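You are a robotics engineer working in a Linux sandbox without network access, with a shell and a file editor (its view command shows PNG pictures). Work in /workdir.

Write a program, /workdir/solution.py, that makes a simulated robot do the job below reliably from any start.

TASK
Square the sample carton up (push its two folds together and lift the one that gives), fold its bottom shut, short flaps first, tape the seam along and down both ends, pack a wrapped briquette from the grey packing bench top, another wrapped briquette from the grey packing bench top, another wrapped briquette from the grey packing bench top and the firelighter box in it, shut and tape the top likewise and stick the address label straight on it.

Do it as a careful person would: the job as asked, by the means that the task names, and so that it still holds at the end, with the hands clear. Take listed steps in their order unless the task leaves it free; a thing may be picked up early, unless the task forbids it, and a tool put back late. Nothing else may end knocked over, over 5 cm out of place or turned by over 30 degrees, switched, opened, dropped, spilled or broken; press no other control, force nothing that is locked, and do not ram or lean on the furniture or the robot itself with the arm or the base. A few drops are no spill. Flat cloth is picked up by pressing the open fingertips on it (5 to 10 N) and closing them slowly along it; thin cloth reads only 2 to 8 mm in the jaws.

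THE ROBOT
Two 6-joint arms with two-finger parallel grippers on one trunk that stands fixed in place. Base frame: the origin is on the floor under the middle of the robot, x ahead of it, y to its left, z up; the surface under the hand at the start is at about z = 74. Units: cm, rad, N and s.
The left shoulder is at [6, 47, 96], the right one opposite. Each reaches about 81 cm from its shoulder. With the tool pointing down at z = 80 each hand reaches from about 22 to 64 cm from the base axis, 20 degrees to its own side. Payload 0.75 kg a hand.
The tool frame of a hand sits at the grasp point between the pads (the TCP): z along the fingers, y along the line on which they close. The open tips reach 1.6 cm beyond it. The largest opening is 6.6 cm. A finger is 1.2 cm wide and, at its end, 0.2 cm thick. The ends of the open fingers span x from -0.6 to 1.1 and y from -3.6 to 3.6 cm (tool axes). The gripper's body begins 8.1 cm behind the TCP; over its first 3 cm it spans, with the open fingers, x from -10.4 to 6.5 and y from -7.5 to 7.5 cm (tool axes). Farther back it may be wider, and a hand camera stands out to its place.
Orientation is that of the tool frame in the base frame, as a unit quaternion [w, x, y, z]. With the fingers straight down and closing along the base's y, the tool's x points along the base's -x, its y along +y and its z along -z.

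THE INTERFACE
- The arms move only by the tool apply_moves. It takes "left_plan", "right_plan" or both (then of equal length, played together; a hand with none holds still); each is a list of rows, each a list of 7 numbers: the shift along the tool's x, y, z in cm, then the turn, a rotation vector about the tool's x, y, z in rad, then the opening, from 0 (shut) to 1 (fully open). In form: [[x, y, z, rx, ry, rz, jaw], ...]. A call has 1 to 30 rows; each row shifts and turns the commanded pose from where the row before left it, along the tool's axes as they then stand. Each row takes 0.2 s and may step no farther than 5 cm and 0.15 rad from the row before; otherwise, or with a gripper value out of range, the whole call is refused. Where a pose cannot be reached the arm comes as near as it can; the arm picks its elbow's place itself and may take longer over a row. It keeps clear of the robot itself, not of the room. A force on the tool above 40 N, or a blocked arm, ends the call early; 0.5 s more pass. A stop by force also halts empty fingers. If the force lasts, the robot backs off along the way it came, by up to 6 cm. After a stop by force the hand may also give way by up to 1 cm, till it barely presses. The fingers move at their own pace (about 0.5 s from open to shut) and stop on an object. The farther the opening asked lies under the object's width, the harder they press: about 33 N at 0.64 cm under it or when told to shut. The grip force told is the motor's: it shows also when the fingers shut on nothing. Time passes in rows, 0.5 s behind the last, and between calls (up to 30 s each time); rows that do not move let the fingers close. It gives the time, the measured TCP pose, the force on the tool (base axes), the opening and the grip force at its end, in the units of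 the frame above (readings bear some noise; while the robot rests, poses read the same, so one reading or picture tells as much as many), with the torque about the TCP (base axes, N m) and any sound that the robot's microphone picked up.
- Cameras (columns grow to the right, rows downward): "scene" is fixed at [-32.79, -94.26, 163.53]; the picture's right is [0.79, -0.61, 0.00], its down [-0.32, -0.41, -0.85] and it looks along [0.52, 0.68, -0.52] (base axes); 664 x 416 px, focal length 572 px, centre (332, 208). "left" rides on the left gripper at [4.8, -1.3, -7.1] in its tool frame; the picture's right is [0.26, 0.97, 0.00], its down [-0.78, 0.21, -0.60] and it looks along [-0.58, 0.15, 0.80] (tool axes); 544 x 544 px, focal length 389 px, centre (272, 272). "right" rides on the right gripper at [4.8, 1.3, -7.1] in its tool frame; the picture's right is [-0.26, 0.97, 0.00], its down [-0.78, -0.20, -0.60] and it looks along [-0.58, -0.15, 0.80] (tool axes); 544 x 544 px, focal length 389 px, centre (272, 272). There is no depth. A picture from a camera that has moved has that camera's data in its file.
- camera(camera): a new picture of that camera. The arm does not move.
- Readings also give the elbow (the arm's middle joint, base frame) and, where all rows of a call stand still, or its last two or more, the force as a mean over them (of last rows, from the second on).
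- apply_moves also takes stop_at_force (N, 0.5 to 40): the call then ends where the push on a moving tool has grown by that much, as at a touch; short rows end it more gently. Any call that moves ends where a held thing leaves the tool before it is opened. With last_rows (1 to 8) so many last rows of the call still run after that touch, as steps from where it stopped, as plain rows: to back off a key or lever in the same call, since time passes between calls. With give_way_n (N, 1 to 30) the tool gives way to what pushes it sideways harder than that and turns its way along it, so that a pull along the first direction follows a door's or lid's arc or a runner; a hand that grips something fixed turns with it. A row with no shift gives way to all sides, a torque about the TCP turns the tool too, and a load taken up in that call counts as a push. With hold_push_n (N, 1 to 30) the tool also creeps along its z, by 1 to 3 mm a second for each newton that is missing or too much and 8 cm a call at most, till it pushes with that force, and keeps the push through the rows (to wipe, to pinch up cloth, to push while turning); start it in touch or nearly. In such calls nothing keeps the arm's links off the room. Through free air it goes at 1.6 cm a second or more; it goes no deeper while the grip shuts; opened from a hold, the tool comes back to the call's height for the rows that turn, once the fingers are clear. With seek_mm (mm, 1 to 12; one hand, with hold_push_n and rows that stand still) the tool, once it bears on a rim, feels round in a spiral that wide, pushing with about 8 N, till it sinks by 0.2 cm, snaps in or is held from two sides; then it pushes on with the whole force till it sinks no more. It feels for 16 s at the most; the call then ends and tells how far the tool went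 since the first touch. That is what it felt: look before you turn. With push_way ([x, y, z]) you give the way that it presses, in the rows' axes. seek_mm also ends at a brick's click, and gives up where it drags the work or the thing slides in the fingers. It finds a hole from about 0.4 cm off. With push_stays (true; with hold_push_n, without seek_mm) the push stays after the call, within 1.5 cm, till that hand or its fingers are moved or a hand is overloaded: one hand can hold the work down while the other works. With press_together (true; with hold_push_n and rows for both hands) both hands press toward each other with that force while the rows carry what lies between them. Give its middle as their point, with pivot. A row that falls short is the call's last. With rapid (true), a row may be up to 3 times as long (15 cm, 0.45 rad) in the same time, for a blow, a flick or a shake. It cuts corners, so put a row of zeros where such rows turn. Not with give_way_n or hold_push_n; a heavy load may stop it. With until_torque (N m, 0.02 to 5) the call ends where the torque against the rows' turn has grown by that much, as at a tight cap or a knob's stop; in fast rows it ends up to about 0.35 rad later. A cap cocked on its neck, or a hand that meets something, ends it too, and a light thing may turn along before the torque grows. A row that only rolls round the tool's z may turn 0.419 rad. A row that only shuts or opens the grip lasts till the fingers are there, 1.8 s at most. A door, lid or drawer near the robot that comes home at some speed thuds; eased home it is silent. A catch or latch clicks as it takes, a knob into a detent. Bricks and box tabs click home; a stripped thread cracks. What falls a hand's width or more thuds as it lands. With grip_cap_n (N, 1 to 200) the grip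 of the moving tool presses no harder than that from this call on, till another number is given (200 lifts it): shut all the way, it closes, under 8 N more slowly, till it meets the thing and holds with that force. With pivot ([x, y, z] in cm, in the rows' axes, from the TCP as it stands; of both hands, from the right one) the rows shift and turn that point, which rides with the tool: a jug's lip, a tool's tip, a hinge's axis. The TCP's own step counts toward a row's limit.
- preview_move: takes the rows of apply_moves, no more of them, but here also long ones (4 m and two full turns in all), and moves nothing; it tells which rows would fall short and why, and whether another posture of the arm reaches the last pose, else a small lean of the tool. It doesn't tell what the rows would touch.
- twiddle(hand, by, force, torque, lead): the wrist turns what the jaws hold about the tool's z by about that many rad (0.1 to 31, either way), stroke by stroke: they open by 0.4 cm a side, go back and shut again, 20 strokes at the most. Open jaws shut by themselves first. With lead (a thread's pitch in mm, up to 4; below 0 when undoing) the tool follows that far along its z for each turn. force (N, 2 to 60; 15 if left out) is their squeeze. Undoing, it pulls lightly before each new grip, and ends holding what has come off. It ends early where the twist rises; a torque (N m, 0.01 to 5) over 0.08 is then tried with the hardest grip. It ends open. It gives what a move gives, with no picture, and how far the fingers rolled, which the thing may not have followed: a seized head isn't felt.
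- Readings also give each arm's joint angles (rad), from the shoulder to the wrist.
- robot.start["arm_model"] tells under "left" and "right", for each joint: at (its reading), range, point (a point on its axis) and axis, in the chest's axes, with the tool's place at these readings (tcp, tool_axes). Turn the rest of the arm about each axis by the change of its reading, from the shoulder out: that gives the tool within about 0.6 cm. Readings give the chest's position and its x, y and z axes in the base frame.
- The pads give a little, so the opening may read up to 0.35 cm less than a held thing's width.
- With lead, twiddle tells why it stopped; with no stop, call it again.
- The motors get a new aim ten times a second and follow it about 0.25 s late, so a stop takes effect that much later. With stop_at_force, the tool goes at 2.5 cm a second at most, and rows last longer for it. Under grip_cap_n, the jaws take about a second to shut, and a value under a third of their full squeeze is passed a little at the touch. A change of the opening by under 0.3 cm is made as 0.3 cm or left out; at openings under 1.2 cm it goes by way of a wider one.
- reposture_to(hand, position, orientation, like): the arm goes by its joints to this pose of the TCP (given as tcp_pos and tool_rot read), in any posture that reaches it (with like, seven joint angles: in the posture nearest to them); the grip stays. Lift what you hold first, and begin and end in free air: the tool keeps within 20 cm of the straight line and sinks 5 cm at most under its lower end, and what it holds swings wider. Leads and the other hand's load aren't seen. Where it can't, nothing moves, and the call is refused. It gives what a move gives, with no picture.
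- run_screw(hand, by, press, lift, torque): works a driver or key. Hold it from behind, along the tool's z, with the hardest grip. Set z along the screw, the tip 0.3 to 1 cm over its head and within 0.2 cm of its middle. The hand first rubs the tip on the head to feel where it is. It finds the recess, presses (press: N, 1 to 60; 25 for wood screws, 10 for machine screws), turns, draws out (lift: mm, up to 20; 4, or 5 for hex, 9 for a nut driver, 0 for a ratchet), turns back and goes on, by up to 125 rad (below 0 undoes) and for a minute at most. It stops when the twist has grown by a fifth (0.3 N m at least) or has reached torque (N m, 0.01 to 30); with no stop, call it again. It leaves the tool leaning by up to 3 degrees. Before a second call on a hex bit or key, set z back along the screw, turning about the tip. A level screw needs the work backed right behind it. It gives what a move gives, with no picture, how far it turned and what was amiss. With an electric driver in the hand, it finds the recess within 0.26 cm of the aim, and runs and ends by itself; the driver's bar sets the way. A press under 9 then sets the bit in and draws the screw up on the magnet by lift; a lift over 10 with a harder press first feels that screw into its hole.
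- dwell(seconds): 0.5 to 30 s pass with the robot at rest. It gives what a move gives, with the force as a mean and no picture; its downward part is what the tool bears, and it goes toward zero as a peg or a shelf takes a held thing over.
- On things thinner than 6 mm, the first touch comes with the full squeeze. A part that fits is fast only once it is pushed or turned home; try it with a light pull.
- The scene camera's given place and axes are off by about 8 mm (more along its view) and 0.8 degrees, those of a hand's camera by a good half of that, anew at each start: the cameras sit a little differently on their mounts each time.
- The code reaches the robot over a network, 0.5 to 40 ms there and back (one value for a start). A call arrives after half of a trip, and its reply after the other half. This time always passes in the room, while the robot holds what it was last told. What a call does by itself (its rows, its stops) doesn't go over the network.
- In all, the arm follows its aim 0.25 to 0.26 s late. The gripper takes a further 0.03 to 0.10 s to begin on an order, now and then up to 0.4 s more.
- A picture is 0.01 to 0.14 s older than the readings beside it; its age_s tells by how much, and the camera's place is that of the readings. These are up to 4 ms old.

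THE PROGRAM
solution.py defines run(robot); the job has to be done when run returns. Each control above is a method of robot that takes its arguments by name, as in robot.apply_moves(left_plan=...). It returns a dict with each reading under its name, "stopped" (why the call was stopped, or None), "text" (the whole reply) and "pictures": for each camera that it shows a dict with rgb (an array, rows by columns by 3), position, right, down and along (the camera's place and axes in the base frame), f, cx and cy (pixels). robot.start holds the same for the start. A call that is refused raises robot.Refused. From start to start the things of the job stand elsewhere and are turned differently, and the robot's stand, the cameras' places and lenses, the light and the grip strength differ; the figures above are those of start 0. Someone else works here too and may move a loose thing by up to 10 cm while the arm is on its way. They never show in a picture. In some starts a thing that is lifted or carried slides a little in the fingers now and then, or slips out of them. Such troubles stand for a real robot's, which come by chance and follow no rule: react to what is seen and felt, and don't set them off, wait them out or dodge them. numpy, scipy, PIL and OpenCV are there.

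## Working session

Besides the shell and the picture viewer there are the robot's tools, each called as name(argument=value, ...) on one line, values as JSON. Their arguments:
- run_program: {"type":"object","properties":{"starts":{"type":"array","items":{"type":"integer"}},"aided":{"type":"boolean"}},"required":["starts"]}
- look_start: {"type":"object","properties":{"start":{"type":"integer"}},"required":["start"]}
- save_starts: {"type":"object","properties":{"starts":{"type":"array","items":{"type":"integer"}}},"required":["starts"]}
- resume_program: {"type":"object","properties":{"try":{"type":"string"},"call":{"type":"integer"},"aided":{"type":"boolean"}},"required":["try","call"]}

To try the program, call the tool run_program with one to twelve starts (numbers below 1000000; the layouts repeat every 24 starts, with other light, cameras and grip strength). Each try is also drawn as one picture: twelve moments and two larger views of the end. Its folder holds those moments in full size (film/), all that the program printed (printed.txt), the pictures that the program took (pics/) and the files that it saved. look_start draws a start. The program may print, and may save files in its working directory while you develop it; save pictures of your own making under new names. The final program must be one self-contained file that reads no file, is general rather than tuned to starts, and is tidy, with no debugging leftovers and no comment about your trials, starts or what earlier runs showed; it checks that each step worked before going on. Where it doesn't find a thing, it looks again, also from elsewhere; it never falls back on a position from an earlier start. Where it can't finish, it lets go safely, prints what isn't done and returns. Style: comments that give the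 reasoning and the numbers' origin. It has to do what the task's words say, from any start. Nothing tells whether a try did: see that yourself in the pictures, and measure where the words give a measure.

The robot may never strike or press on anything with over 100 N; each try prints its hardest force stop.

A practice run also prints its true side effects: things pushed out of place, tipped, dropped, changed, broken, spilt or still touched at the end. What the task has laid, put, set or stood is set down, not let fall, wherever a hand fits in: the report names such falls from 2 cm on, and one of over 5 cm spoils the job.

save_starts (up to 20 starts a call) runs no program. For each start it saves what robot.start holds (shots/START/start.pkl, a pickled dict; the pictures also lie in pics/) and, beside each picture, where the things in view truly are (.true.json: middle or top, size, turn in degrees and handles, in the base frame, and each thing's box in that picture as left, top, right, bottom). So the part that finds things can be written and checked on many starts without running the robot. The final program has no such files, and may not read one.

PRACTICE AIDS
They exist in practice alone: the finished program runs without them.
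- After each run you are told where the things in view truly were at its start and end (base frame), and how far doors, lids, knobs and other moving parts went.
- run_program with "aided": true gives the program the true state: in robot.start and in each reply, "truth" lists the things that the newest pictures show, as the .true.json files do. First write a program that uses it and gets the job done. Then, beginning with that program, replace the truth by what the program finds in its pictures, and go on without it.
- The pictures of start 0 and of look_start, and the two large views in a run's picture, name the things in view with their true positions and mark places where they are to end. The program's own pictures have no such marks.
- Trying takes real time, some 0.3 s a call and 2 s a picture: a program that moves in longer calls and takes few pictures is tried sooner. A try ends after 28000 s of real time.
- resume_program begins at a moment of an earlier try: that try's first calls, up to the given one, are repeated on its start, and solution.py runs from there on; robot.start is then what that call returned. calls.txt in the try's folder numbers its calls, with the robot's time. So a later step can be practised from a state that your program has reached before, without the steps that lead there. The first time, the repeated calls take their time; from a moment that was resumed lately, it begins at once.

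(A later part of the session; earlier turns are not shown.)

run_program(starts=[18], aided=true)

```text
start 18: the program ran to its end; ended at 40 s after 30 calls; force stops 0; side effects: order carton back is still touched; picture: runs/020_start18/film.png
truly, at the start (base frame, cm): wrapped briquette middle [27.0, -18.9, 75.9], turned 2.0 degrees; sample carton inside top [30.0, 21.5, 81.8], turned -90.0 degrees; wrapped briquette middle [27.0, -26.3, 75.9], turned 4.0 degrees; wrapped briquette middle [27.0, -11.5, 75.9], turned 0.0 degrees; firelighter box middle [46.0, -27.4, 75.5], turned 174.0 degrees; address label middle [44.5, -14.5, 81.5], turned -90.0 degrees; sample carton left wall middle [34.5, 25.0, 74.8], turned to 2.0 degrees (shut 90.0, open 0.0); sample carton left top flap middle [43.0, 25.0, 74.8], turned to 0.0 degrees (shut 90.0, open 0.0); sample carton front top flap middle [43.4, 21.5, 74.2], turned to 0.0 degrees (shut 90.0, open 0.0); sample carton back wall middle [34.5, 6.5, 75.1], turned to 178.0 degrees (shut 90.0, open 0.0); sample carton back top flap middle [43.4, 6.5, 75.1], turned to 0.0 degrees (shut 90.0, open 0.0); sample carton left bottom flap middle [26.0, 25.0, 74.8], turned to 0.0 degrees (shut 90.0, open 0.0); sample carton front bottom flap middle [25.6, 21.5, 74.2], turned to 0.0 degrees (shut 90.0, open 0.0); sample carton right wall middle [34.5, 3.0, 74.4], turned to 2.0 degrees (shut 90.0, open 0.0); sample carton back bottom flap middle [25.6, 6.5, 75.1], turned to 0.0 degrees (shut 90.0, open 0.0); label feeder middle [47.1, -14.5, 77.7], turned -90.0 degrees
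truly, at the end (base frame, cm): sample carton middle [34.3, 14.5, 74.2], turned -90.0 degrees; wrapped briquette middle [27.0, -18.9, 75.9], turned 2.0 degrees; wrapped briquette middle [27.0, -26.3, 75.9], turned 4.0 degrees; wrapped briquette middle [27.0, -11.5, 75.9], turned 0.0 degrees; firelighter box middle [46.0, -27.4, 75.5], turned 174.0 degrees; address label middle [44.5, -14.5, 81.5], turned -90.0 degrees; sample carton left wall middle [34.4, 23.7, 81.7], turned to 74.6 degrees (shut 90.0, open 0.0); sample carton right wall middle [34.2, 1.4, 81.6], turned to 74.6 degrees (shut 90.0, open 0.0); sample carton left bottom flap middle [25.9, 23.8, 81.7], turned to 0.0 degrees (shut 90.0, open 0.0); sample carton left top flap middle [42.8, 23.6, 81.7], turned to 0.0 degrees (shut 90.0, open 0.0); sample carton right top flap middle [42.7, 1.3, 81.5], turned to -0.0 degrees (shut 90.0, open 0.0); sample carton back wall middle [34.2, 10.6, 89.0], turned to 105.4 degrees (shut 90.0, open 0.0); sample carton right bottom flap middle [25.7, 1.4, 81.5], turned to -0.0 degrees (shut 90.0, open 0.0); sample carton back top flap middle [43.1, 10.5, 89.0], turned to 0.0 degrees (shut 90.0, open 0.0); sample carton back bottom flap middle [25.4, 10.6, 89.0], turned to 0.0 degrees (shut 90.0, open 0.0); sample carton front bottom flap middle [25.4, 14.6, 74.2], turned to 0.0 degrees (shut 90.0, open 0.0)
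truly, parts that move: sample carton left wall turns from 90 (shut) to 0 (open) degrees: 2 at the start, 2 to 113.6 on the way, 74.6 at the end; sample carton left top flap turns from 90 (shut) to 0 (open) degrees: 0 at the start, 0 to 0 on the way, 0 at the end; sample carton front top flap turns from 90 (shut) to 0 (open) degrees: 0 at the start, 0 to 0 on the way, 0 at the end; sample carton back wall turns from 90 (shut) to 0 (open) degrees: 178 at the start, 66.4 to 178 on the way, 105.4 at the end; sample carton back top flap turns from 90 (shut) to 0 (open) degrees: 0 at the start, 0 to 0 on the way, 0 at the end; sample carton left bottom flap turns from 90 (shut) to 0 (open) degrees: 0 at the start, 0 to 0 on the way, 0 at the end; sample carton front bottom flap turns from 90 (shut) to 0 (open) degrees: 0 at the start, 0 to 0 on the way, 0 at the end; sample carton right wall turns from 90 (shut) to 0 (open) degrees: 2 at the start, 2 to 113.6 on the way, 74.6 at the end
 r0.3 F [0. 0. 2.] g 6.6  
#5 l [34.5 34.  75.8] d [-0.   0.2  0. ] r0.3 F [1. 1. 2.] g 6.6  
#5 r [34.5 -6.3 76. ] d [-0.  -0.   0.3] r0.3 F [-0.  1.  2.] g 6.6  
   #6 wall 2.0 bb=0 fb=0 lb=0 lt=0 rt=-0
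#7 l [34.5 34.  75.8] d [ 0.1  0.5 -0. ] r0.6 F [-0.  3.  6.] g 6.6  
#7 r [34.5 -2.9 76. ] d [ 0.8 -0.9  0.2] r0.9 F [ -2. -12.   6.] g 6.6  
   #8 wall 2.0 fb=0 lb=0 bt=0 ft=0 lt=0 rt=-0
#9 l [34.5 34.  75.8] d [ 0.1  0.6 -0.1] r1.4 F [-2.  7.  9.] g 6.6  
#9 r [34.5 -1.5 81.8] d [ 1.4 -1.9 -1.1] r2.4 F [ -0. -10.  -2.] g 6.6  
   #10 wall 3.9 lb=0 rb=-0 bt=0 ft=0 lt=0 rt=-0
#11 l [34.5 34.  75.8] d [ 0.1  0.7 -0.1] r1.2 F [-2.  4. 11.] g 6.6  
#11 r [34.5 -0.5 85.3] d [ 0.9 -1.  -0.5] r1.2 F [ 1. -5. -2.] g 6.6  
   #12 wall 30.9 lb=0 rb=-0 bt=0 ft=0 lt=0 rt=-0
#13 l [34.5 26.  79.3] d [ 0.1  0.7 -0.3] r0.8 F [-0.  4. -3.] g 6.6  
#13 r [34.5 -8.8 86. ] d [ 0.3 -0.8 -0.5] r0.8 F [ 4. -0. -1.] g 6.6  
   #14 wall 38.8 bb=0 lb=0 rb=-0 bt=0 ft=0 lt=0 rt=-0
#15 l [34.5 25.4 82.4] d [ 0.1  0.5 -0.3] r0.7 F [ 3.  4. -3.] g 6.6  
#15 r [34.5 -5.3 88.1] d [ 0.3 -0.7 -0.4] r1.1 F [ 2. -2.  0.] g 6.6  
   #16 wall 73.1 bb=0 fb=0 lb=0 rb=-0 bt=0 ft=0 lt=0 rt=-0
#17 l [34.5 24.8 84. ] d [ 0.1  0.3 -0.1] r0.7 F [ 2.  1. -1.] g 6.6  
#17 r [34.5 -1.7 89.4] d [ 0.4 -0.3  0.4] r0.8 F [-3. -6.  4.] g 6.6  
   #18 wall 96.9 bb=0 fb=0 lb=0 rb=-0 bt=0 ft=0 lt=0 rt=-0
#19 l [34.5 24.4 85. ] d [ 0.1  0.4 -0.3] r0.4 F [-0.  3. -3.] g 6.6  
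#19 r [34.5  1.6 89.8] d [ 0.4 -0.2  0.7] r1.0 F [-2. -5.  4.] g 6.6  
   #20 wall 113.6 bb=0 lb=0 rb=-0 bt=0 ft=0 lt=0 rt=-0 ([34.3, 13.6, 79.0], -90.0, 26)
#21 l [34.5 26.3 79.2] d [-0.1  0.2 -0.1] r0.4 F [1. 2. 1.] g 6.6  
#21 r [34.5  1.6 89.8] d [ 0.4 -0.   0.7] r1.0 F [-2. -4.  4.] g 6.6  
   #22 wall 99.3 bb=0 lb=0 rb=-0 bt=0 ft=0 lt=0 rt=-0 ([34.3, 14.3, 76.3], -90.0, 11)
#23 l [34.5 26.6 76.4] d [ 0.   0.2 -0. ] r0.3 F [-2.  3.  2.] g 6.6  
#23 r [34.5  1.  89.8] d [0.4 0.  0.7] r1.2 F [2. 3. 5.] g 6.6  
   #24 wall 89.7 fb=0 lb=0 rb=-0 bt=0 ft=0 lt=0 rt=-0 ([34.3, 14.5, 74.8], -90.0, 3)
#25 l [34.5 29.1 76.4] d [-0.2  0.  -0.2] r0.5 F [ 3. -1. -3.] g 6.6  
#25 r [34.5 -1.5 89.8] d [ 0.4 -0.2  0.2] r0.5 F [4. 3. 2.] g 6.6  
   #26 wall 75.4 bb=0 fb=0 lb=0 rb=-0 bt=0 lt=0 rt=-0 ([34.3, 14.5, 74.2], -90.0, 0)
   #30 wall 74.6 bb=0 fb=0 lb=0 rb=-0 bt=0 lt=0 rt=-0 ([34.3, 14.5, 74.2], -90.0, 0)
   carton [34.3  12.55 81.65] x [0.01 1.   0.  ] z [ 1.   -0.01 -0.  ] 74.6 {-1: array([ 0.,  0.,  0., -0.]), 1: array([ 0.,  0.,  0., -0.])}
```

```bash
cd /workdir && ls . src2 exp runs && cat src2/a_geom.py src2/b_arm.py
```

```text
.:
build.py
calfit.py
calfit2.py
dev.py
exp
mk.py
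mont.py
pics
runs
servo.py
shots
show.py
solution.py
src
src2
start0
tmp

exp:
c.py
cal.py
grip.py
gun.py
s3.py
s4.py
sq.py
sq2.py
t1.py
t2.py
w.py

runs:
003_start11
004_start10
004_start13
004_start18
005_start18
006_start18
007_start18
008_start18
009_start18
010_start18
011_start18
012_start18
013_start18
014_start18
015_start18
016_start18
017_start18
018_start18
019_start18
020_start18

src2:
a_geom.py
b_arm.py
c_bot.py
d_things.py
z_dev.py
import itertools
import math

import cv2
import numpy as np
from scipy.ndimage import map_coordinates
from scipy.optimize import least_squares
from scipy.spatial.transform import Rotation

# ----------------------------------------------------------------------------------------------
# Geometry. Lengths are in cm; angles are in rad unless a function says degrees.
# ----------------------------------------------------------------------------------------------

X, Y, Z = np.eye(3)
HANDS = ("left", "right")
OTHER = {"left": "right", "right": "left"}
BENCH = 74.0  # height of the bench top, from the task


class Trouble(Exception):
    """A step cannot be done, or its check failed."""


def vec(*values):
    return np.array(values, float)


def norm(v):
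    return np.linalg.norm(v, axis=-1)


def unit(v):
    v = np.asarray(v, float)
    return v / np.linalg.norm(v, axis=-1, keepdims=True)


def cos(degrees):
    return np.cos(np.radians(degrees))


def sin(degrees):
    return np.sin(np.radians(degrees))


def heading(degrees):
    return vec(cos(degrees), sin(degrees), 0)


def bearing(v):
    """Direction of v on the bench, in degrees."""
    return math.degrees(math.atan2(v[1], v[0]))


def rot(v):
    return cv2.Rodrigues(np.asarray(v, float))[0]


def about(axis, degrees):
    return rot(axis * math.radians(degrees))


def rotvec(R):
    return Rotation.from_matrix(R).as_rotvec()


def axes(z, x=None, y=None):
    """The rotation with this z axis whose x (or y) axis is nearest to the one given."""
    z = unit(z)
    y = np.cross(z, x) if y is None else np.asarray(y, float)
    y = unit(y - z * (y @ z))
    return np.column_stack([np.cross(y, z), y, z])


class Pose:
    """A frame: origin p and axes R. pose @ thing takes a pose or points to the outer frame."""

    def __init__(self, p=(0, 0, 0), R=np.eye(3)):
        self.p, self.R = np.array(p, float), np.array(R, float)
        self.x, self.y, self.z = self.R.T

    def __matmul__(self, thing):
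        if isinstance(thing, Pose):
            return Pose(self.p + self.R @ thing.p, self.R @ thing.R)
        return self.p + np.asarray(thing, float) @ self.R.T

    def __add__(self, shift):
        return Pose(self.p + shift, self.R)

    def inv(self):
        return Pose(-self.p @ self.R, self.R.T)

    def back(self, distance):
        return self + -distance * self.z

    def turned(self, R, centre):
        return Pose(centre + R @ (self.p - centre), R @ self.R)


def flat(p, degrees, z=BENCH):
    """An upright frame at height z whose x axis has the given bearing."""
    return Pose((p[0], p[1], z), about(Z, degrees))


def placed(R, local, point):
    """The pose with axes R whose own point `local` lies at `point`."""
    return Pose(point - R @ local, R)


def block(frame, low, high):
    """A box, as (pose of its middle, half sizes), from two opposite corners in a frame."""
    low, high = np.array(low, float), np.array(high, float)
    return Pose(frame @ ((low + high) / 2), frame.R), np.abs(high - low) / 2


def box_distance(points, boxes):
    """Signed distance from each point to the nearest of the boxes."""
    nearest = np.full(points.shape[:-1], 99.0)
    for frame, half in boxes:
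        d = np.abs((points - frame.p) @ frame.R) - half
        nearest = np.minimum(nearest, norm(np.maximum(d, 0)) + np.minimum(d.max(-1), 0))
    return nearest


# ----------------------------------------------------------------------------------------------
# One arm: kinematics, joint errors and a hull of spheres
# ----------------------------------------------------------------------------------------------

# Link lengths, the elbow's offset angle and the joint ranges are those of
# robot.start["arm_model"]. Its third joint is fixed, which leaves six.
UPPER_ARM, FOREARM, HAND, ELBOW_OFFSET = 30.585, 30.0, 19.97, 0.1959
JOINT_LOW = vec(-3.054, -1.815, 0.035, -3.054, -1.832, -3.054)
JOINT_HIGH = vec(3.054, 1.2217, 3.106, 3.054, 2.199, 3.054)
OPEN = 6.6  # widest opening of the jaws

# The servos stop short by a dead band and sag under the arm's weight. Both were fitted to the
# difference between commanded and read joint angles in free air, and are added to each command.
DEAD_BAND = np.radians([0.12, 0.53, 0.42, 0.18, 0.18, 0.15])
SAG_PER_NM = np.radians([0, 0.15, 0.13, 0.5, 0.3, 0])

# Spheres (x, y, z, radius) round the gripper in the tool frame, measured in pictures that one
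# hand took of the other. A finger's y counts outward from its pad.
FINGER = vec((.25, .1, 1.15, .5), (.2, .5, -.3, .9), (.9, 1.2, -2.3, 1), (-.8, 1.2, -2.3, 1),
             (1.8, 1.55, -4.5, 1.2), (-1.7, 1.55, -4.5, 1.2))
BODY = vec(*[(0, y, -8.4, 1.8) for y in (-6.2, -3.7, -1.2, 1.2, 3.7, 6.2)],  # rail
           *[(x, y, z, 1.9) for x, z in ((-10, -11), (-7.6, -11.9)) for y in (-.8, .8)],  # mount
           (-5, 0, -12, 1.6), (-1.2, 0, -11.3, 3), (0, 0, -15.5, 3.8), (0, 0, -20, 3.6))  # motors
TOOL_IN_WRIST = np.column_stack([-Z, Y, X])


def spin(axis, angles):
    """Rotations about a coordinate axis (0, 1 or 2), one for each angle."""
    i, j = (axis + 1) % 3, (axis + 2) % 3
    R = np.zeros((len(angles), 3, 3))
    R[:, axis, axis] = 1
    R[:, i, i] = R[:, j, j] = np.cos(angles)
    R[:, j, i] = np.sin(angles)
    R[:, i, j] = -R[:, j, i]
    return R


class Arm:
    """Joint angles are always the motors' readings; poses are true ones, as far as calibrated."""

    def __init__(self, hand):
        self.hand = hand
        self.side = 1.0 if hand == "left" else -1.0
        self.sign = vec(-self.side, 1, 1, -self.side, 1, -self.side)  # the left arm is mirrored
        self.shoulder = vec(6, 47 * self.side, 96)
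        self.offset = np.zeros(6)  # true joint angles less the readings
        self.shift = np.zeros(3)  # true place of the shoulder less the given one
        self.camera = None  # pose in the tool frame
        self.q = None  # where the arm was last sent
        self.gap = OPEN  # the opening last asked for
        self.load = np.zeros((0, 4))  # spheres round what the hand holds, in the tool frame
        self.sent = None  # the pose the robot has as its command
        self.trend = np.zeros(6)  # each joint's last direction, for the dead band

    def chain(self, Q, true=True):
        """TCP, tool axes, joint centres (shoulder, elbow, wrist) and joint axes for rows of Q."""
        a = (np.atleast_2d(Q) + self.offset * true) * self.sign
        shoulder = np.tile(self.shoulder + self.shift * true, (len(a), 1))
        waist = spin(2, a[:, 0])
        elbow = shoulder + UPPER_ARM * (waist @ spin(1, a[:, 1] + ELBOW_OFFSET))[:, :, 2]
        fore = waist @ spin(1, a[:, 1] + a[:, 2] - np.pi / 2) @ spin(0, a[:, 3])
        wrist = elbow + FOREARM * fore[:, :, 0]
        R = fore @ spin(1, a[:, 4]) @ spin(0, a[:, 5]) @ TOOL_IN_WRIST
        joint_axes = np.stack([waist[:, :, 2], waist[:, :, 1], waist[:, :, 1], fore[:, :, 0],
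                               fore[:, :, 1], R[:, :, 2]], 1) * self.sign[:, None]
        return wrist + HAND * R[:, :, 2], R, (shoulder, elbow, wrist), joint_axes

    def tool(self, q=None, true=True):
        p, R = self.chain(self.q if q is None else q, true)[:2]
        return Pose(p[0], R[0])

    def sag(self, q):
        """How far each joint gives under the links' weights (kg, those of a ViperX 300)."""
        _, R, centres, joint_axes = self.chain(q, False)
        (s, e, w), z = [c[0] for c in centres], R[0, :, 2]
        joints, torque = np.array([s, s, e, w, w, w]), np.zeros(6)
        links = ((.79, s + .68 * (e - s)), (.32, e + .35 * (w - e)), (.41, e + .84 * (w - e)),
                 (.115, w + 4.7 * z), (.6, w + 11 * z))
        for n, (mass, centre) in enumerate(links, 2):
            torque[:n] += mass * .0981 * np.cross(centre - joints[:n], joint_axes[0, :n])[:, 2]
        return SAG_PER_NM * torque

    def solve(self, P, R, roll=None, flip=1):
        """Joint angles along the tool places P and axes R, without a jump of the wrist.

        The forearm's roll goes on from `roll`, else `flip` picks one of the two wrist postures.
        Where the wrist is nearly straight the roll follows only in part: an exact answer
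        would spin it round for the sake of a degree.
        """
        z = R[:, :, 2]
        for _ in range(2):
            w = P - HAND * z - self.shoulder - self.shift
            d = np.clip(norm(w), 1, UPPER_ARM + FOREARM - 1e-6)
            slope = np.arctan2(np.hypot(w[:, 0], w[:, 1]), w[:, 2])
            upper = slope - np.arccos((UPPER_ARM**2 + d * d - FOREARM**2) / (2 * UPPER_ARM * d))
            lower = slope + np.arccos((FOREARM**2 + d * d - UPPER_ARM**2) / (2 * FOREARM * d))
            waist = np.arctan2(w[:, 1], w[:, 0])
            fore = spin(2, waist) @ spin(1, lower - np.pi / 2)
            M = fore.transpose(0, 2, 1) @ R @ TOOL_IN_WRIST.T
            exact = np.arctan2(flip * M[:, 1, 0], -flip * M[:, 2, 0])
            now = exact[0] if roll is None else (roll + self.offset[3]) * self.sign[3]
            rolls = np.zeros(len(P))
            for i, bent in enumerate(1 - M[:, 0, 0] ** 2):
                now += ((exact[i] - now + np.pi / 2) % np.pi - np.pi / 2) * min(1, bent / .12**2)
                rolls[i] = now
            pitch = np.arctan2(M[:, 1, 0] * np.sin(rolls) - M[:, 2, 0] * np.cos(rolls), M[:, 0, 0])
            wrist = spin(0, rolls) @ spin(1, pitch)
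            z = (fore @ wrist)[:, :, 0]
        rest = wrist.transpose(0, 2, 1) @ M
        twist = np.unwrap(np.arctan2(rest[:, 2, 1] - rest[:, 1, 2], rest[:, 1, 1] + rest[:, 2, 2]))
        upper -= ELBOW_OFFSET
        angles = np.column_stack([waist, upper, lower - upper, rolls, pitch, twist])
        return angles * self.sign - self.offset

    def spheres(self, Q, gap):
        """Centres (rows of Q, spheres, 3) and radii: the fingers, the body, the arm, the load."""
        p, R, (shoulder, elbow, wrist), _ = self.chain(Q)
        lens = vec((5.2, -1.4 * self.side, -8, 1.3))
        parts = np.vstack([FINGER, FINGER * vec(1, -1, 1, 1), BODY, lens, self.load])
        local = np.tile(parts[:, :3], (len(p), 1, 1))
        local[:, :FINGERS, 1] += np.reshape(gap, (-1, 1)) / 2 * np.sign(parts[:FINGERS, 1])
        centres = p[:, None] + local @ R.transpose(0, 2, 1)
        links = [elbow + t * (wrist - elbow) for t in (0, .2, .4, .55, .7, .85)]
        links += [shoulder + t * (elbow - shoulder) for t in (.6, .8)]
        n = len(parts) - len(self.load)
        return (np.concatenate([centres[:, :n], np.stack(links, 1), centres[:, n:]], 1),
                np.r_[parts[:n, 3], np.full(len(links), 3.4), parts[n:, 3]])


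FINGERS = 2 * len(FINGER)  # so many of an arm's spheres are the fingers'


def joint_room(Q):
    """Least angle left to a joint's end. The elbow's is 0.3 rad short of the stretched arm."""
    low = JOINT_LOW.copy()
    low[2] = ELBOW_OFFSET + 0.3
    return np.minimum(Q - low, JOINT_HIGH - Q).min()


def interpolate(ways, step, turn):
    """Cut lists of (pose, gap), one for each hand and played together, into equal rows."""
    count = max(len(way) for way in ways.values())
    ways = {hand: way + way[-1:] * (count - len(way)) for hand, way in ways.items()}
    rows = {hand: [(way[0][0].p, way[0][0].R, way[0][1])] for hand, way in ways.items()}
    for k in range(1, count):
        legs = {hand: (way[k][0].p - way[k - 1][0].p, rotvec(way[k - 1][0].R.T @ way[k][0].R))
                for hand, way in ways.items()}
        n = max(1, *(math.ceil(max(norm(d) / step, norm(v) / turn)) for d, v in legs.values()))
        for hand, (d, v) in legs.items():
            start, gap = ways[hand][k - 1][0], ways[hand][k][1]
            rows[hand] += [(start.p + d * t, start.R @ rot(v * t), gap)
                           for t in np.arange(1, n + 1) / n]
    return {hand: [np.array(column) for column in zip(*rows[hand])] for hand in ways}
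```

```bash
cd /workdir && cat src2/c_bot.py src2/d_things.py src2/z_dev.py exp/w.py exp/s4.py mk.py
```

```text
# ----------------------------------------------------------------------------------------------
# Both arms: checked moves among the known things
# ----------------------------------------------------------------------------------------------

# The robot's own plate (front edge and top triangulated from hand pictures), the arms' feet on
# it, and the camera pole.
ROBOT_BODY = [block(Pose(), (-30, -62, 70), (17.7, 62, 83.6)),
              block(Pose(), (-2, 39, 83), (14, 55, 93)), block(Pose(), (-2, -55, 83), (14, -39, 93)),
              block(Pose(), (1, 42, 93), (11, 52, 101)), block(Pose(), (1, -52, 93), (11, -42, 101)),
              block(Pose(), (-30, -8, 83), (-6, 8, 170))]


class Mover:
    def __init__(self, robot):
        self.robot, self.reply = robot, robot.start
        self.arms = {hand: Arm(hand) for hand in HANDS}
        self.world = {"bench": [block(Pose(), (0, -150, 0), (150, 150, BENCH))], "robot": ROBOT_BODY}
        self.random = np.random.default_rng(0)

    # -- readings

    def joints(self, hand):
        return np.delete(np.array(self.reply[hand + "_joint angles"], float), 2)

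    def where(self, hand):
        return self.arms[hand].tool(self.joints(hand))

    def aim(self, hand):
        return self.arms[hand].tool()

    def opening(self, hand):
        return self.reply[hand + "_finger_gap"]

    # -- commands

    def settle(self, hand, q=None):
        """Send the arm to q (or where it is) by an absolute command, so that its aim is known."""
        arm = self.arms[hand]
        q = self.joints(hand) if q is None else q
        command = q - arm.sag(q)
        pose = arm.tool(command, true=False)
        x, y, z, w = Rotation.from_matrix(pose.R).as_quat()
        self.reply = self.robot.reposture_to(hand=hand, position=pose.p.tolist(),
                                             orientation=[w, x, y, z],
                                             like=np.insert(command, 2, 0).tolist())
        arm.q, arm.sent, arm.trend = q, pose, np.zeros(6)

    def play(self, paths, rest=0):
        """Run {hand: (joint rows, gaps)} and then `rest` still rows."""
        count = max(len(Q) for Q, _ in paths.values()) + rest
        for first in range(0, count, 30):
            plans = {}
            for hand, (Q, gaps) in paths.items():
                arm, rows = self.arms[hand], []
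                for i in np.minimum(np.arange(first, min(first + 30, count)), len(Q) - 1):
                    arm.trend = np.clip(arm.trend + (Q[i] - arm.q) / .003, -1, 1)
                    arm.q, arm.gap = Q[i], float(gaps[i])
                    pose = arm.tool(Q[i] - arm.sag(Q[i]) + DEAD_BAND * arm.trend, true=False)
                    row, arm.sent = arm.sent.inv() @ pose, pose
                    rows.append([*row.p.tolist(), *rotvec(row.R).tolist(), arm.gap / OPEN])
                plans[hand + "_plan"] = rows
            self.reply = self.robot.apply_moves(**plans)
            if self.reply["stopped"]:
                for hand in paths:  # after a stop the robot's aim is where the arm stands
                    arm = self.arms[hand]
                    arm.q = self.joints(hand)
                    arm.sent = arm.tool(arm.q - arm.sag(arm.q), true=False)
                raise Trouble(self.reply["stopped"])

    def with_gaps(self, hand, way):
        """A way may be a pose or a list of poses and (pose, gap); a gap holds till the next."""
        gap, full = self.arms[hand].gap, []
        for point in way if isinstance(way, list) else [way]:
            pose, gap = point if isinstance(point, tuple) else (point, gap)
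            full.append((pose, gap))
        return full

    def go(self, step=2.0, turn=0.1, rest=0, **ways):
        """Move in straight lines through the given poses, `step` cm and `turn` rad a row."""
        ways = {hand: [(self.aim(hand), self.arms[hand].gap)] + self.with_gaps(hand, way)
                for hand, way in ways.items()}
        paths = {}
        for hand, (P, R, gaps) in interpolate(ways, step, turn).items():
            Q = self.arms[hand].solve(P, R, self.arms[hand].q[3])
            if joint_room(Q[1:]) < -0.2 or np.any((Q[1:] > JOINT_HIGH) | (Q[1:] < JOINT_LOW)):
                raise Trouble(f"the {hand} arm cannot reach along its way")
            paths[hand] = Q[1:], gaps[1:]
        self.play(paths, rest)

    def grip(self, hand, gap):
        self.play({hand: ([self.arms[hand].q], [gap])}, rest=3)
        return self.opening(hand)

    # -- planning

    def hull(self, hand, Q=None, gaps=None):
        arm = self.arms[hand]
        gaps = self.opening(hand) if gaps is None or len(arm.load) else gaps
        return arm.spheres(arm.q if Q is None else Q, gaps)

    def clearance(self, hull, other=None, touch=(), ignore=()):
        """For each row, the room round an arm. Fingers and load may meet the things in `touch`."""
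        centres, radii = hull
        room = np.full(len(centres), 99.0)
        for name, boxes in self.world.items():
            if name not in ignore:
                part = slice(FINGERS, FINGERS + len(BODY) + 9) if name in touch else slice(None)
                room = np.minimum(room, (box_distance(centres[:, part], boxes) - radii[part]).min(1))
        if other is not None:
            apart = norm(centres[:, :, None] - other[0][:, None]) - radii[:, None] - other[1]
            room = np.minimum(room, apart.min((1, 2)) - 1)  # the robot keeps about 1 cm itself
        return room

    def rate(self, ways, touch=(), ignore=(), beat=-99.0):
        """Least room (cm) along ways that are played together, and the postures to begin in.

        A joint's room counts as 1 cm for each 0.05 rad. Of equally good postures the one nearer
        to the present one wins. Ways that cannot `beat` a given room are not looked at in full.
        """
        rows = interpolate({hand: self.with_gaps(hand, way) for hand, way in ways.items()}, 2.5, .2)
        room, paths = 99.0, {}
        for hand, (P, R, _) in rows.items():
            arm = self.arms[hand]
            both = [arm.solve(P, R, flip=flip) for flip in (1, -1)]
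            paths[hand] = max(both, key=lambda Q: min(joint_room(Q), .2) - .003 * norm(Q[0] - arm.q))
            room = min(room, 20 * joint_room(paths[hand]))
        other = None
        for hand, Q in paths.items():
            if room > beat:
                hull = self.hull(hand, Q, rows[hand][2])
                room, other = min(room, self.clearance(hull, other, touch, ignore).min()), hull
        return room, {hand: Q[0] for hand, Q in paths.items()}

    def choose(self, what, options, make, enough=1.5, need=0.2, **kinds):
        """The first option whose ways, make(*option), have enough room, or else the roomiest."""
        best = (-99.0,)
        for option in options:
            ways = make(*option)
            room, starts = self.rate(ways, beat=best[0], **kinds)
            if room > best[0]:
                best = room, option, ways, starts
            if room >= enough:
                break
        if best[0] < need:
            raise Trouble(f"there is no room to {what}")
        return best[1:]

    def route(self, hand, goal, gap, margin):
        """Postures from here to the goal, joined by clear straight lines in joint space."""
        start, other = self.arms[hand].q, self.hull(OTHER[hand])
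        ends = np.array([start, goal])
        tight = self.clearance(self.hull(hand, ends, gap), other) - .15

        def clear(a, b):
            Q = np.linspace(a, b, int(norm((b - a) * vec(55, 55, 45, 18, 25, 14)) / 2) + 2)
            # The robot is given poses, so it cannot be told to roll a straight wrist.
            if np.abs(Q[:, 4]).min() < .15 and abs(b[3] - a[3]) > abs(b[4] - a[4]) + .05:
                return False
            # Near its ends a route need only be as clear as they are.
            need = np.minimum(margin, (tight + 4 * norm(Q[:, None] - ends)).min(1))
            return bool((self.clearance(self.hull(hand, Q, gap), other) >= need).all())

        if clear(start, goal):
            return [start, goal]
        trees = [[start]], [[goal]]  # each entry is a route from that tree's root
        for n in range(500):
            # Detours begin small and lean upward (shoulder back), where the free air is.
            spread = min(1, .15 + n / 100)
            via = start + self.random.uniform() * (goal - start)
            via += spread * self.random.normal((0, -.4, -.2, 0, 0, 0), (.4, .35, .4, .8, .7, .8))
            via = np.clip(via, JOINT_LOW + vec(1.2, .5, .5, .1, .1, .1), JOINT_HIGH - .1)
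            joined = []
            for tree in trees:
                for branch in sorted(tree, key=lambda b: norm(b[-1] - via) + .2 * len(b))[:2]:
                    if clear(branch[-1], via):
                        tree.append(branch + [via])
                        joined.append(branch)
                        break
            if len(joined) == 2:
                points, k = joined[0] + [via] + joined[1][::-1], 1
                while k < len(points) - 1:
                    if clear(points[k - 1], points[k + 1]):
                        del points[k]
                    else:
                        k += 1
                return points
        raise Trouble(f"the {hand} arm finds no clear way")

    def travel(self, hand, goal, gap=None, margin=2.5, pace=1.0):
        """Go through free air to a posture, easing in and out so that the arm does not swing."""
        arm = self.arms[hand]
        gap = arm.gap if gap is None else gap
        points, rows = self.route(hand, goal, max(gap, self.opening(hand)), margin), []
            P, R = arm.chain(np.linspace(a, b, 21))[:2]
            turn = Rotation.from_matrix(R[:-1].transpose(0, 2, 1) @ R[1:]).magnitude().max()
            n = max(20 * norm(np.diff(P, axis=0)).max() / 4, 20 * turn / .125,
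                    np.abs(b - a).max() / .15)  # within a row's 5 cm and 0.15 rad
            steps = np.r_[.4, np.ones(math.ceil(max(n / pace - .8, 0))), .4]
            rows += [a + (b - a) * t for t in np.cumsum(steps) / steps.sum()]
        self.play({hand: (rows, [gap] * len(rows))})
        if np.abs(self.joints(hand) - goal).max() > .05:
            self.settle(hand, goal)

    def begin(self, ways, starts, **how):
        """Bring the hands to the first poses of their ways."""
        def room(hand):
            mine, other = self.hull(hand, starts[hand]), self.hull(OTHER[hand])
            return self.clearance(mine, other, ignore=self.world)[0]

        for hand in sorted(ways, key=room, reverse=True):
            self.travel(hand, starts[hand], self.with_gaps(hand, ways[hand])[0][1], **how)


# ----------------------------------------------------------------------------------------------
# The things of the job. Their sizes were measured in calibrated hand pictures.
# ----------------------------------------------------------------------------------------------

LENGTH, WIDTH, BOARD = 22.0, 15.0, 0.3  # the carton's inside, and its card
LONG_HINGE, SHORT_HINGE = 5.1, 4.7  # from the middle of the walls to the flaps' creases
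FLAP = 7.55
BOTTOM, TOP = -1, 1


class Carton:
    """x runs along the seams, z toward the top, from the middle. Walls 0 and 2 are the long ones.

    As the flat carton lies, wall 0 is on the bench and x points to the left fold.
    """

    def __init__(self, pose, skew):
        self.pose, self.skew = pose, skew  # skew: degrees between the walls at the two folds
        self.flaps = {end: np.zeros(4) for end in (BOTTOM, TOP)}  # degrees inward

    def wall(self, i):
        """The frame in the middle of a wall's inner face (y inward), and its half sizes."""
        a, b = LENGTH / 2 * X, WIDTH / 2 * heading(180 - self.skew)
        middle, along = ((-b, a), (a, b), (b, -a), (-a, -b))[i]
        frame = self.pose @ Pose(middle, axes(Z, x=along))
        return frame, norm(along), SHORT_HINGE if i % 2 else LONG_HINGE

    def flap(self, end, i, degrees=None):
        """The frame on a flap's crease: z out along the flap, y to its inner side."""
        frame, _, hinge = self.wall(i)
        a = self.flaps[end][i] if degrees is None else degrees
        return frame @ Pose(end * hinge * Z, axes((0, sin(a), end * cos(a)), x=end * X))

    def panels(self):
        boxes = []
        for i in range(4):
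            frame, half, hinge = self.wall(i)
            boxes.append(block(frame, (-half, -BOARD, -hinge), (half, 0, hinge)))
            boxes += [block(self.flap(end, i), (BOARD - half, -BOARD, 0), (half - BOARD, 0, FLAP))
                      for end in (BOTTOM, TOP)]
        return boxes


def gun_boxes(gun):
    return [block(gun, (-6, -1.2, -2), (8, 1.2, 2)), block(gun, (7.8, -3, -2.9), (18.6, 7.8, 2.9)),
            block(gun, (17, -4.9, -2.9), (24.3, 2, 2.6))]


def feeder_boxes(feeder):
    return [block(feeder, (-5.9, -6, 0), (5.9, 6, 7.5)), block(feeder, (-8.4, -3.8, 7.2), (0, 3.8, 7.6))]


def leaflet_boxes(foot):
    return [block(foot @ Pose(R=about(Y, 28)), (0, -21, 0), (3, 21, 30.5))]


# ---- development hooks (never part of the final file)
import pickle, time, copy
np.set_printoptions(precision=2, suppress=True, linewidth=170)
def plain(o):
    if isinstance(o,Pose): return ('Pose',o.p,o.R)
    if type(o).__name__ in globals() and hasattr(o,'__dict__') and type(o).__module__==Pose.__module__: return ('Obj',type(o).__name__,plain(o.__dict__))
    if isinstance(o,dict): return {k:plain(v) for k,v in o.items()}
    if isinstance(o,(list,tuple)): return type(o)(plain(v) for v in o)
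    return copy.deepcopy(o)
def unplain(o):
    if isinstance(o,tuple) and len(o)==3 and isinstance(o[0],str):
        if o[0]=='Pose': return Pose(o[1],o[2])
        if o[0]=='Obj':
            x=object.__new__(globals()[o[1]]);x.__dict__.update(unplain(o[2]));return x
    if isinstance(o,dict): return {k:unplain(v) for k,v in o.items()}
    if isinstance(o,(list,tuple)): return type(o)(unplain(v) for v in o)
    return o
class Spy:
    def __init__(s,robot):
        s._r=robot;s.start=robot.start;s.Refused=robot.Refused;s.n=0;s.log=[];s.pics=[];s.states={};s.job=None;s.truth={};s.verbose=True
        s.take(robot.start)
    def take(s,r):
        s.fresh={}
        for t in r.get('truth') or []: s.fresh.setdefault(t['name'].replace('sample carton ',''),t)
        s.truth.update(s.fresh)
    def __getattr__(s,name):
        def call(**kw):
            r=getattr(s._r,name)(**kw);s.n+=1;j=s.job
            s.states[s.n]=plain({k:v for k,v in j.__dict__.items() if k not in('robot','reply','views','shots')})
            if name=='camera':
                pic=dict(r['pictures'][kw['camera']]);s.take(r)
                pic.update(cam=kw['camera'],n=s.n,truth=r.get('truth'),read={k:v for k,v in j.reply.items() if k not in('pictures','truth','text','arm_model')});s.pics.append(pic)
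            else:
                s.log.append((s.n,name,{k:v for k,v in r.items() if k not in('pictures','truth','text')}))
                extra={k:v for k,v in r.items() if not k.startswith(('left_','right_','chest')) and k not in('t','text','truth','pictures','stopped') and 'allow' not in k and 'stop' not in k}
                for h in HANDS:
                    if h+'_plan' in kw and (s.verbose or r['stopped'] or extra):
                        a=j.arms[h];m=a.tool(np.delete(r[h+'_joint angles'],2));c=a.tool()
                        print(f'#{s.n} {h[0]}',c.p.round(1),'d',(m.p-c.p).round(1),'r%.1f'%np.degrees(norm(rotvec(m.R.T@c.R))),'F',np.round(r[h+'_ft_force']),'g',r[h+'_finger_gap'],(r['stopped'] or '')[:90],extra or '')
                if name=='reposture_to' and s.n>2: print(f'#{s.n} reposture',kw['hand'],np.array(j.reply[kw['hand']+'_joint angles'])-kw['like'])
            return r
        return call
def angles(j,*cams):
    s=j.robot;T={}
    for c in cams: s.camera(camera=c);T.update(s.fresh)
    if not cams: T=s.fresh
    d={''.join(w[0] for w in k.split()[:2]):t['now'] for k,t in T.items() if 'now' in t}
    w=d.pop('bw',None);w=None if w is None else round(180-w,1);w=d.pop('lw',w);w=d.pop('rw',w)
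    print('   #%d wall'%s.n,w,' '.join(f'{k}={v:.0f}' for k,v in sorted(d.items(),key=lambda kv:kv[0][::-1])),*[(t.get('centre',t.get('top')),t.get('yaw'),t.get('tilt')) for k,t in T.items() if k in('sample carton',)])
STATE=None
def run(robot):
    spy=Spy(robot);j=spy.job=globals().get('Job',Mover)(spy)
    try:
        if STATE:
            spy.n=STATE[0];j.__dict__.update(unplain(STATE[1]))
            if 'left_tcp_pos' not in j.reply: j.reply=spy.dwell(seconds=.5)
        main(j)
    finally: pickle.dump(dict(log=spy.log,pics=spy.pics,states=spy.states),open('log.pkl','wb'))
def usecal(j,st=18):
    C={18:(([.12,.1,-.3,.07,.72,2.3],[.14,.03,-.18]),([.39,.06,.18,-1.08,-.07,1.4],[.13,-.1,-.18]))}[st]
    for h,c in zip(HANDS,C): j.arms[h].offset=np.radians(c[0]);j.arms[h].shift=vec(*c[1])
TIP=vec(-.3,0,1.6)
def lean(d,tau): return axes(d*sin(tau)-Z*cos(tau),x=-d*cos(tau)-Z*sin(tau))
def tip(p,d,tau): return placed(lean(d,tau),TIP,p)
GUN=flat((27,43.6),10,76.9)
def world18(j):
    usecal(j)
    for h in HANDS: j.settle(h)
    j.world.update(gun=gun_boxes(GUN),feeder=feeder_boxes(flat((47.1,-14.5),0)),leaflet=leaflet_boxes(flat((59.7,14),0)),
        goods=[block(flat((27,y),0),(-6,-1.9,0),(6,1.9,3.8)) for y in(-11.5,-18.9,-26.3)],walls=[block(Pose(),(-50,70,0),(100,90,200)),block(Pose(),(80,-100,0),(100,90,200))])
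def tcarton(j):
    # carton from the truth of the newest picture(s)
    T=j.robot.truth;l,r,b=[np.array(T[k+' wall']['centre']) for k in('left','right','back')];c=(l+r)/2
    z=-np.array(T['left wall']['axis']);C=Carton(Pose(c,axes(z,x=l-r)),T['left wall']['now'])
    for e,n in((BOTTOM,'bottom'),(TOP,'top')):
        for i,k in enumerate(('front','left','back','right')): C.flaps[e][i]=T.get(f'{k} {n} flap',{}).get('now',0)
    j.carton=C;j.world['carton']=C.panels();print('   carton',c,'x',C.pose.x,'z',C.pose.z,C.skew,C.flaps);return C
def main(j):
    world18(j);x=Y;L=vec(34.5,32.5,74.3);Rr=L-37*x;H=vec(34.5,3,74.35)
    def st(th,be,tl,tr,up=0,back=0):
        return tip(H+Z*up+22*(cos(be)*x+sin(be)*Z)+x*(.2+back)+Z*.2,-x,tl),tip(H+Z*(up-.7)+15*(-cos(th-be)*x+sin(th-be)*Z)-x*(.2+back),x,tr)
    stop=tip(L+x*.6+Z*.1,-x,23)
    S=[(stop+Z*6,tip(Rr-x*1.2+Z*6,x,12)),(stop,tip(Rr-x*1.2+Z*.15,x,12)),(stop,tip(Rr+x*2.2+Z*.15,x,12)),(stop,tip(Rr+x*3.6+Z*6,x,12)),(stop,tip(Rr+x*4.6+Z*9.5,x,12)),
       st(52,8,30,18,.5),st(80,18,40,30),st(100,23,48,35),st(116,26,48,35),st(100,10,48,35),st(90,2.5,48,35),st(90,2.5,48,35,back=2.5)]
    ways={h:[s[k] for s in S] for k,h in enumerate(HANDS)}
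    room,starts=j.rate(ways,touch=('bench',));print(room,starts)
    j.begin(ways,starts)
    for s in S[1:]:
        j.go(left=s[0],right=s[1],step=.8);angles(j,'scene')
    j.reply=j.robot.dwell(seconds=10);angles(j,'left','right','scene');tcarton(j)
import sys,pickle,glob,os
# mk.py [final] exp/x.py [run[:start] call]
a=sys.argv[1:];files=[x for x in a if x.endswith('.py')];rest=[x for x in a if not x.endswith('.py') and x!='final']
src=sorted(glob.glob('/workdir/src2/*.py'))
if 'final' in a: src=[s for s in src if 'z_dev' not in s]
t=''.join(open(f).read() for f in src)+''.join('\n'+open(f).read() for f in files)
if rest:
    r=rest[0].split(':');d=glob.glob(f'/workdir/runs/{int(r[0]):03d}_start{r[1] if len(r)>1 else "*"}')[0]
    st=pickle.load(open(d+'/log.pkl','rb'))['states'][int(rest[1])]
    t+=f'\nSTATE=pickle.loads({pickle.dumps((int(rest[1]),st))!r})\n'
open('/workdir/solution.py','w').write(t)
```

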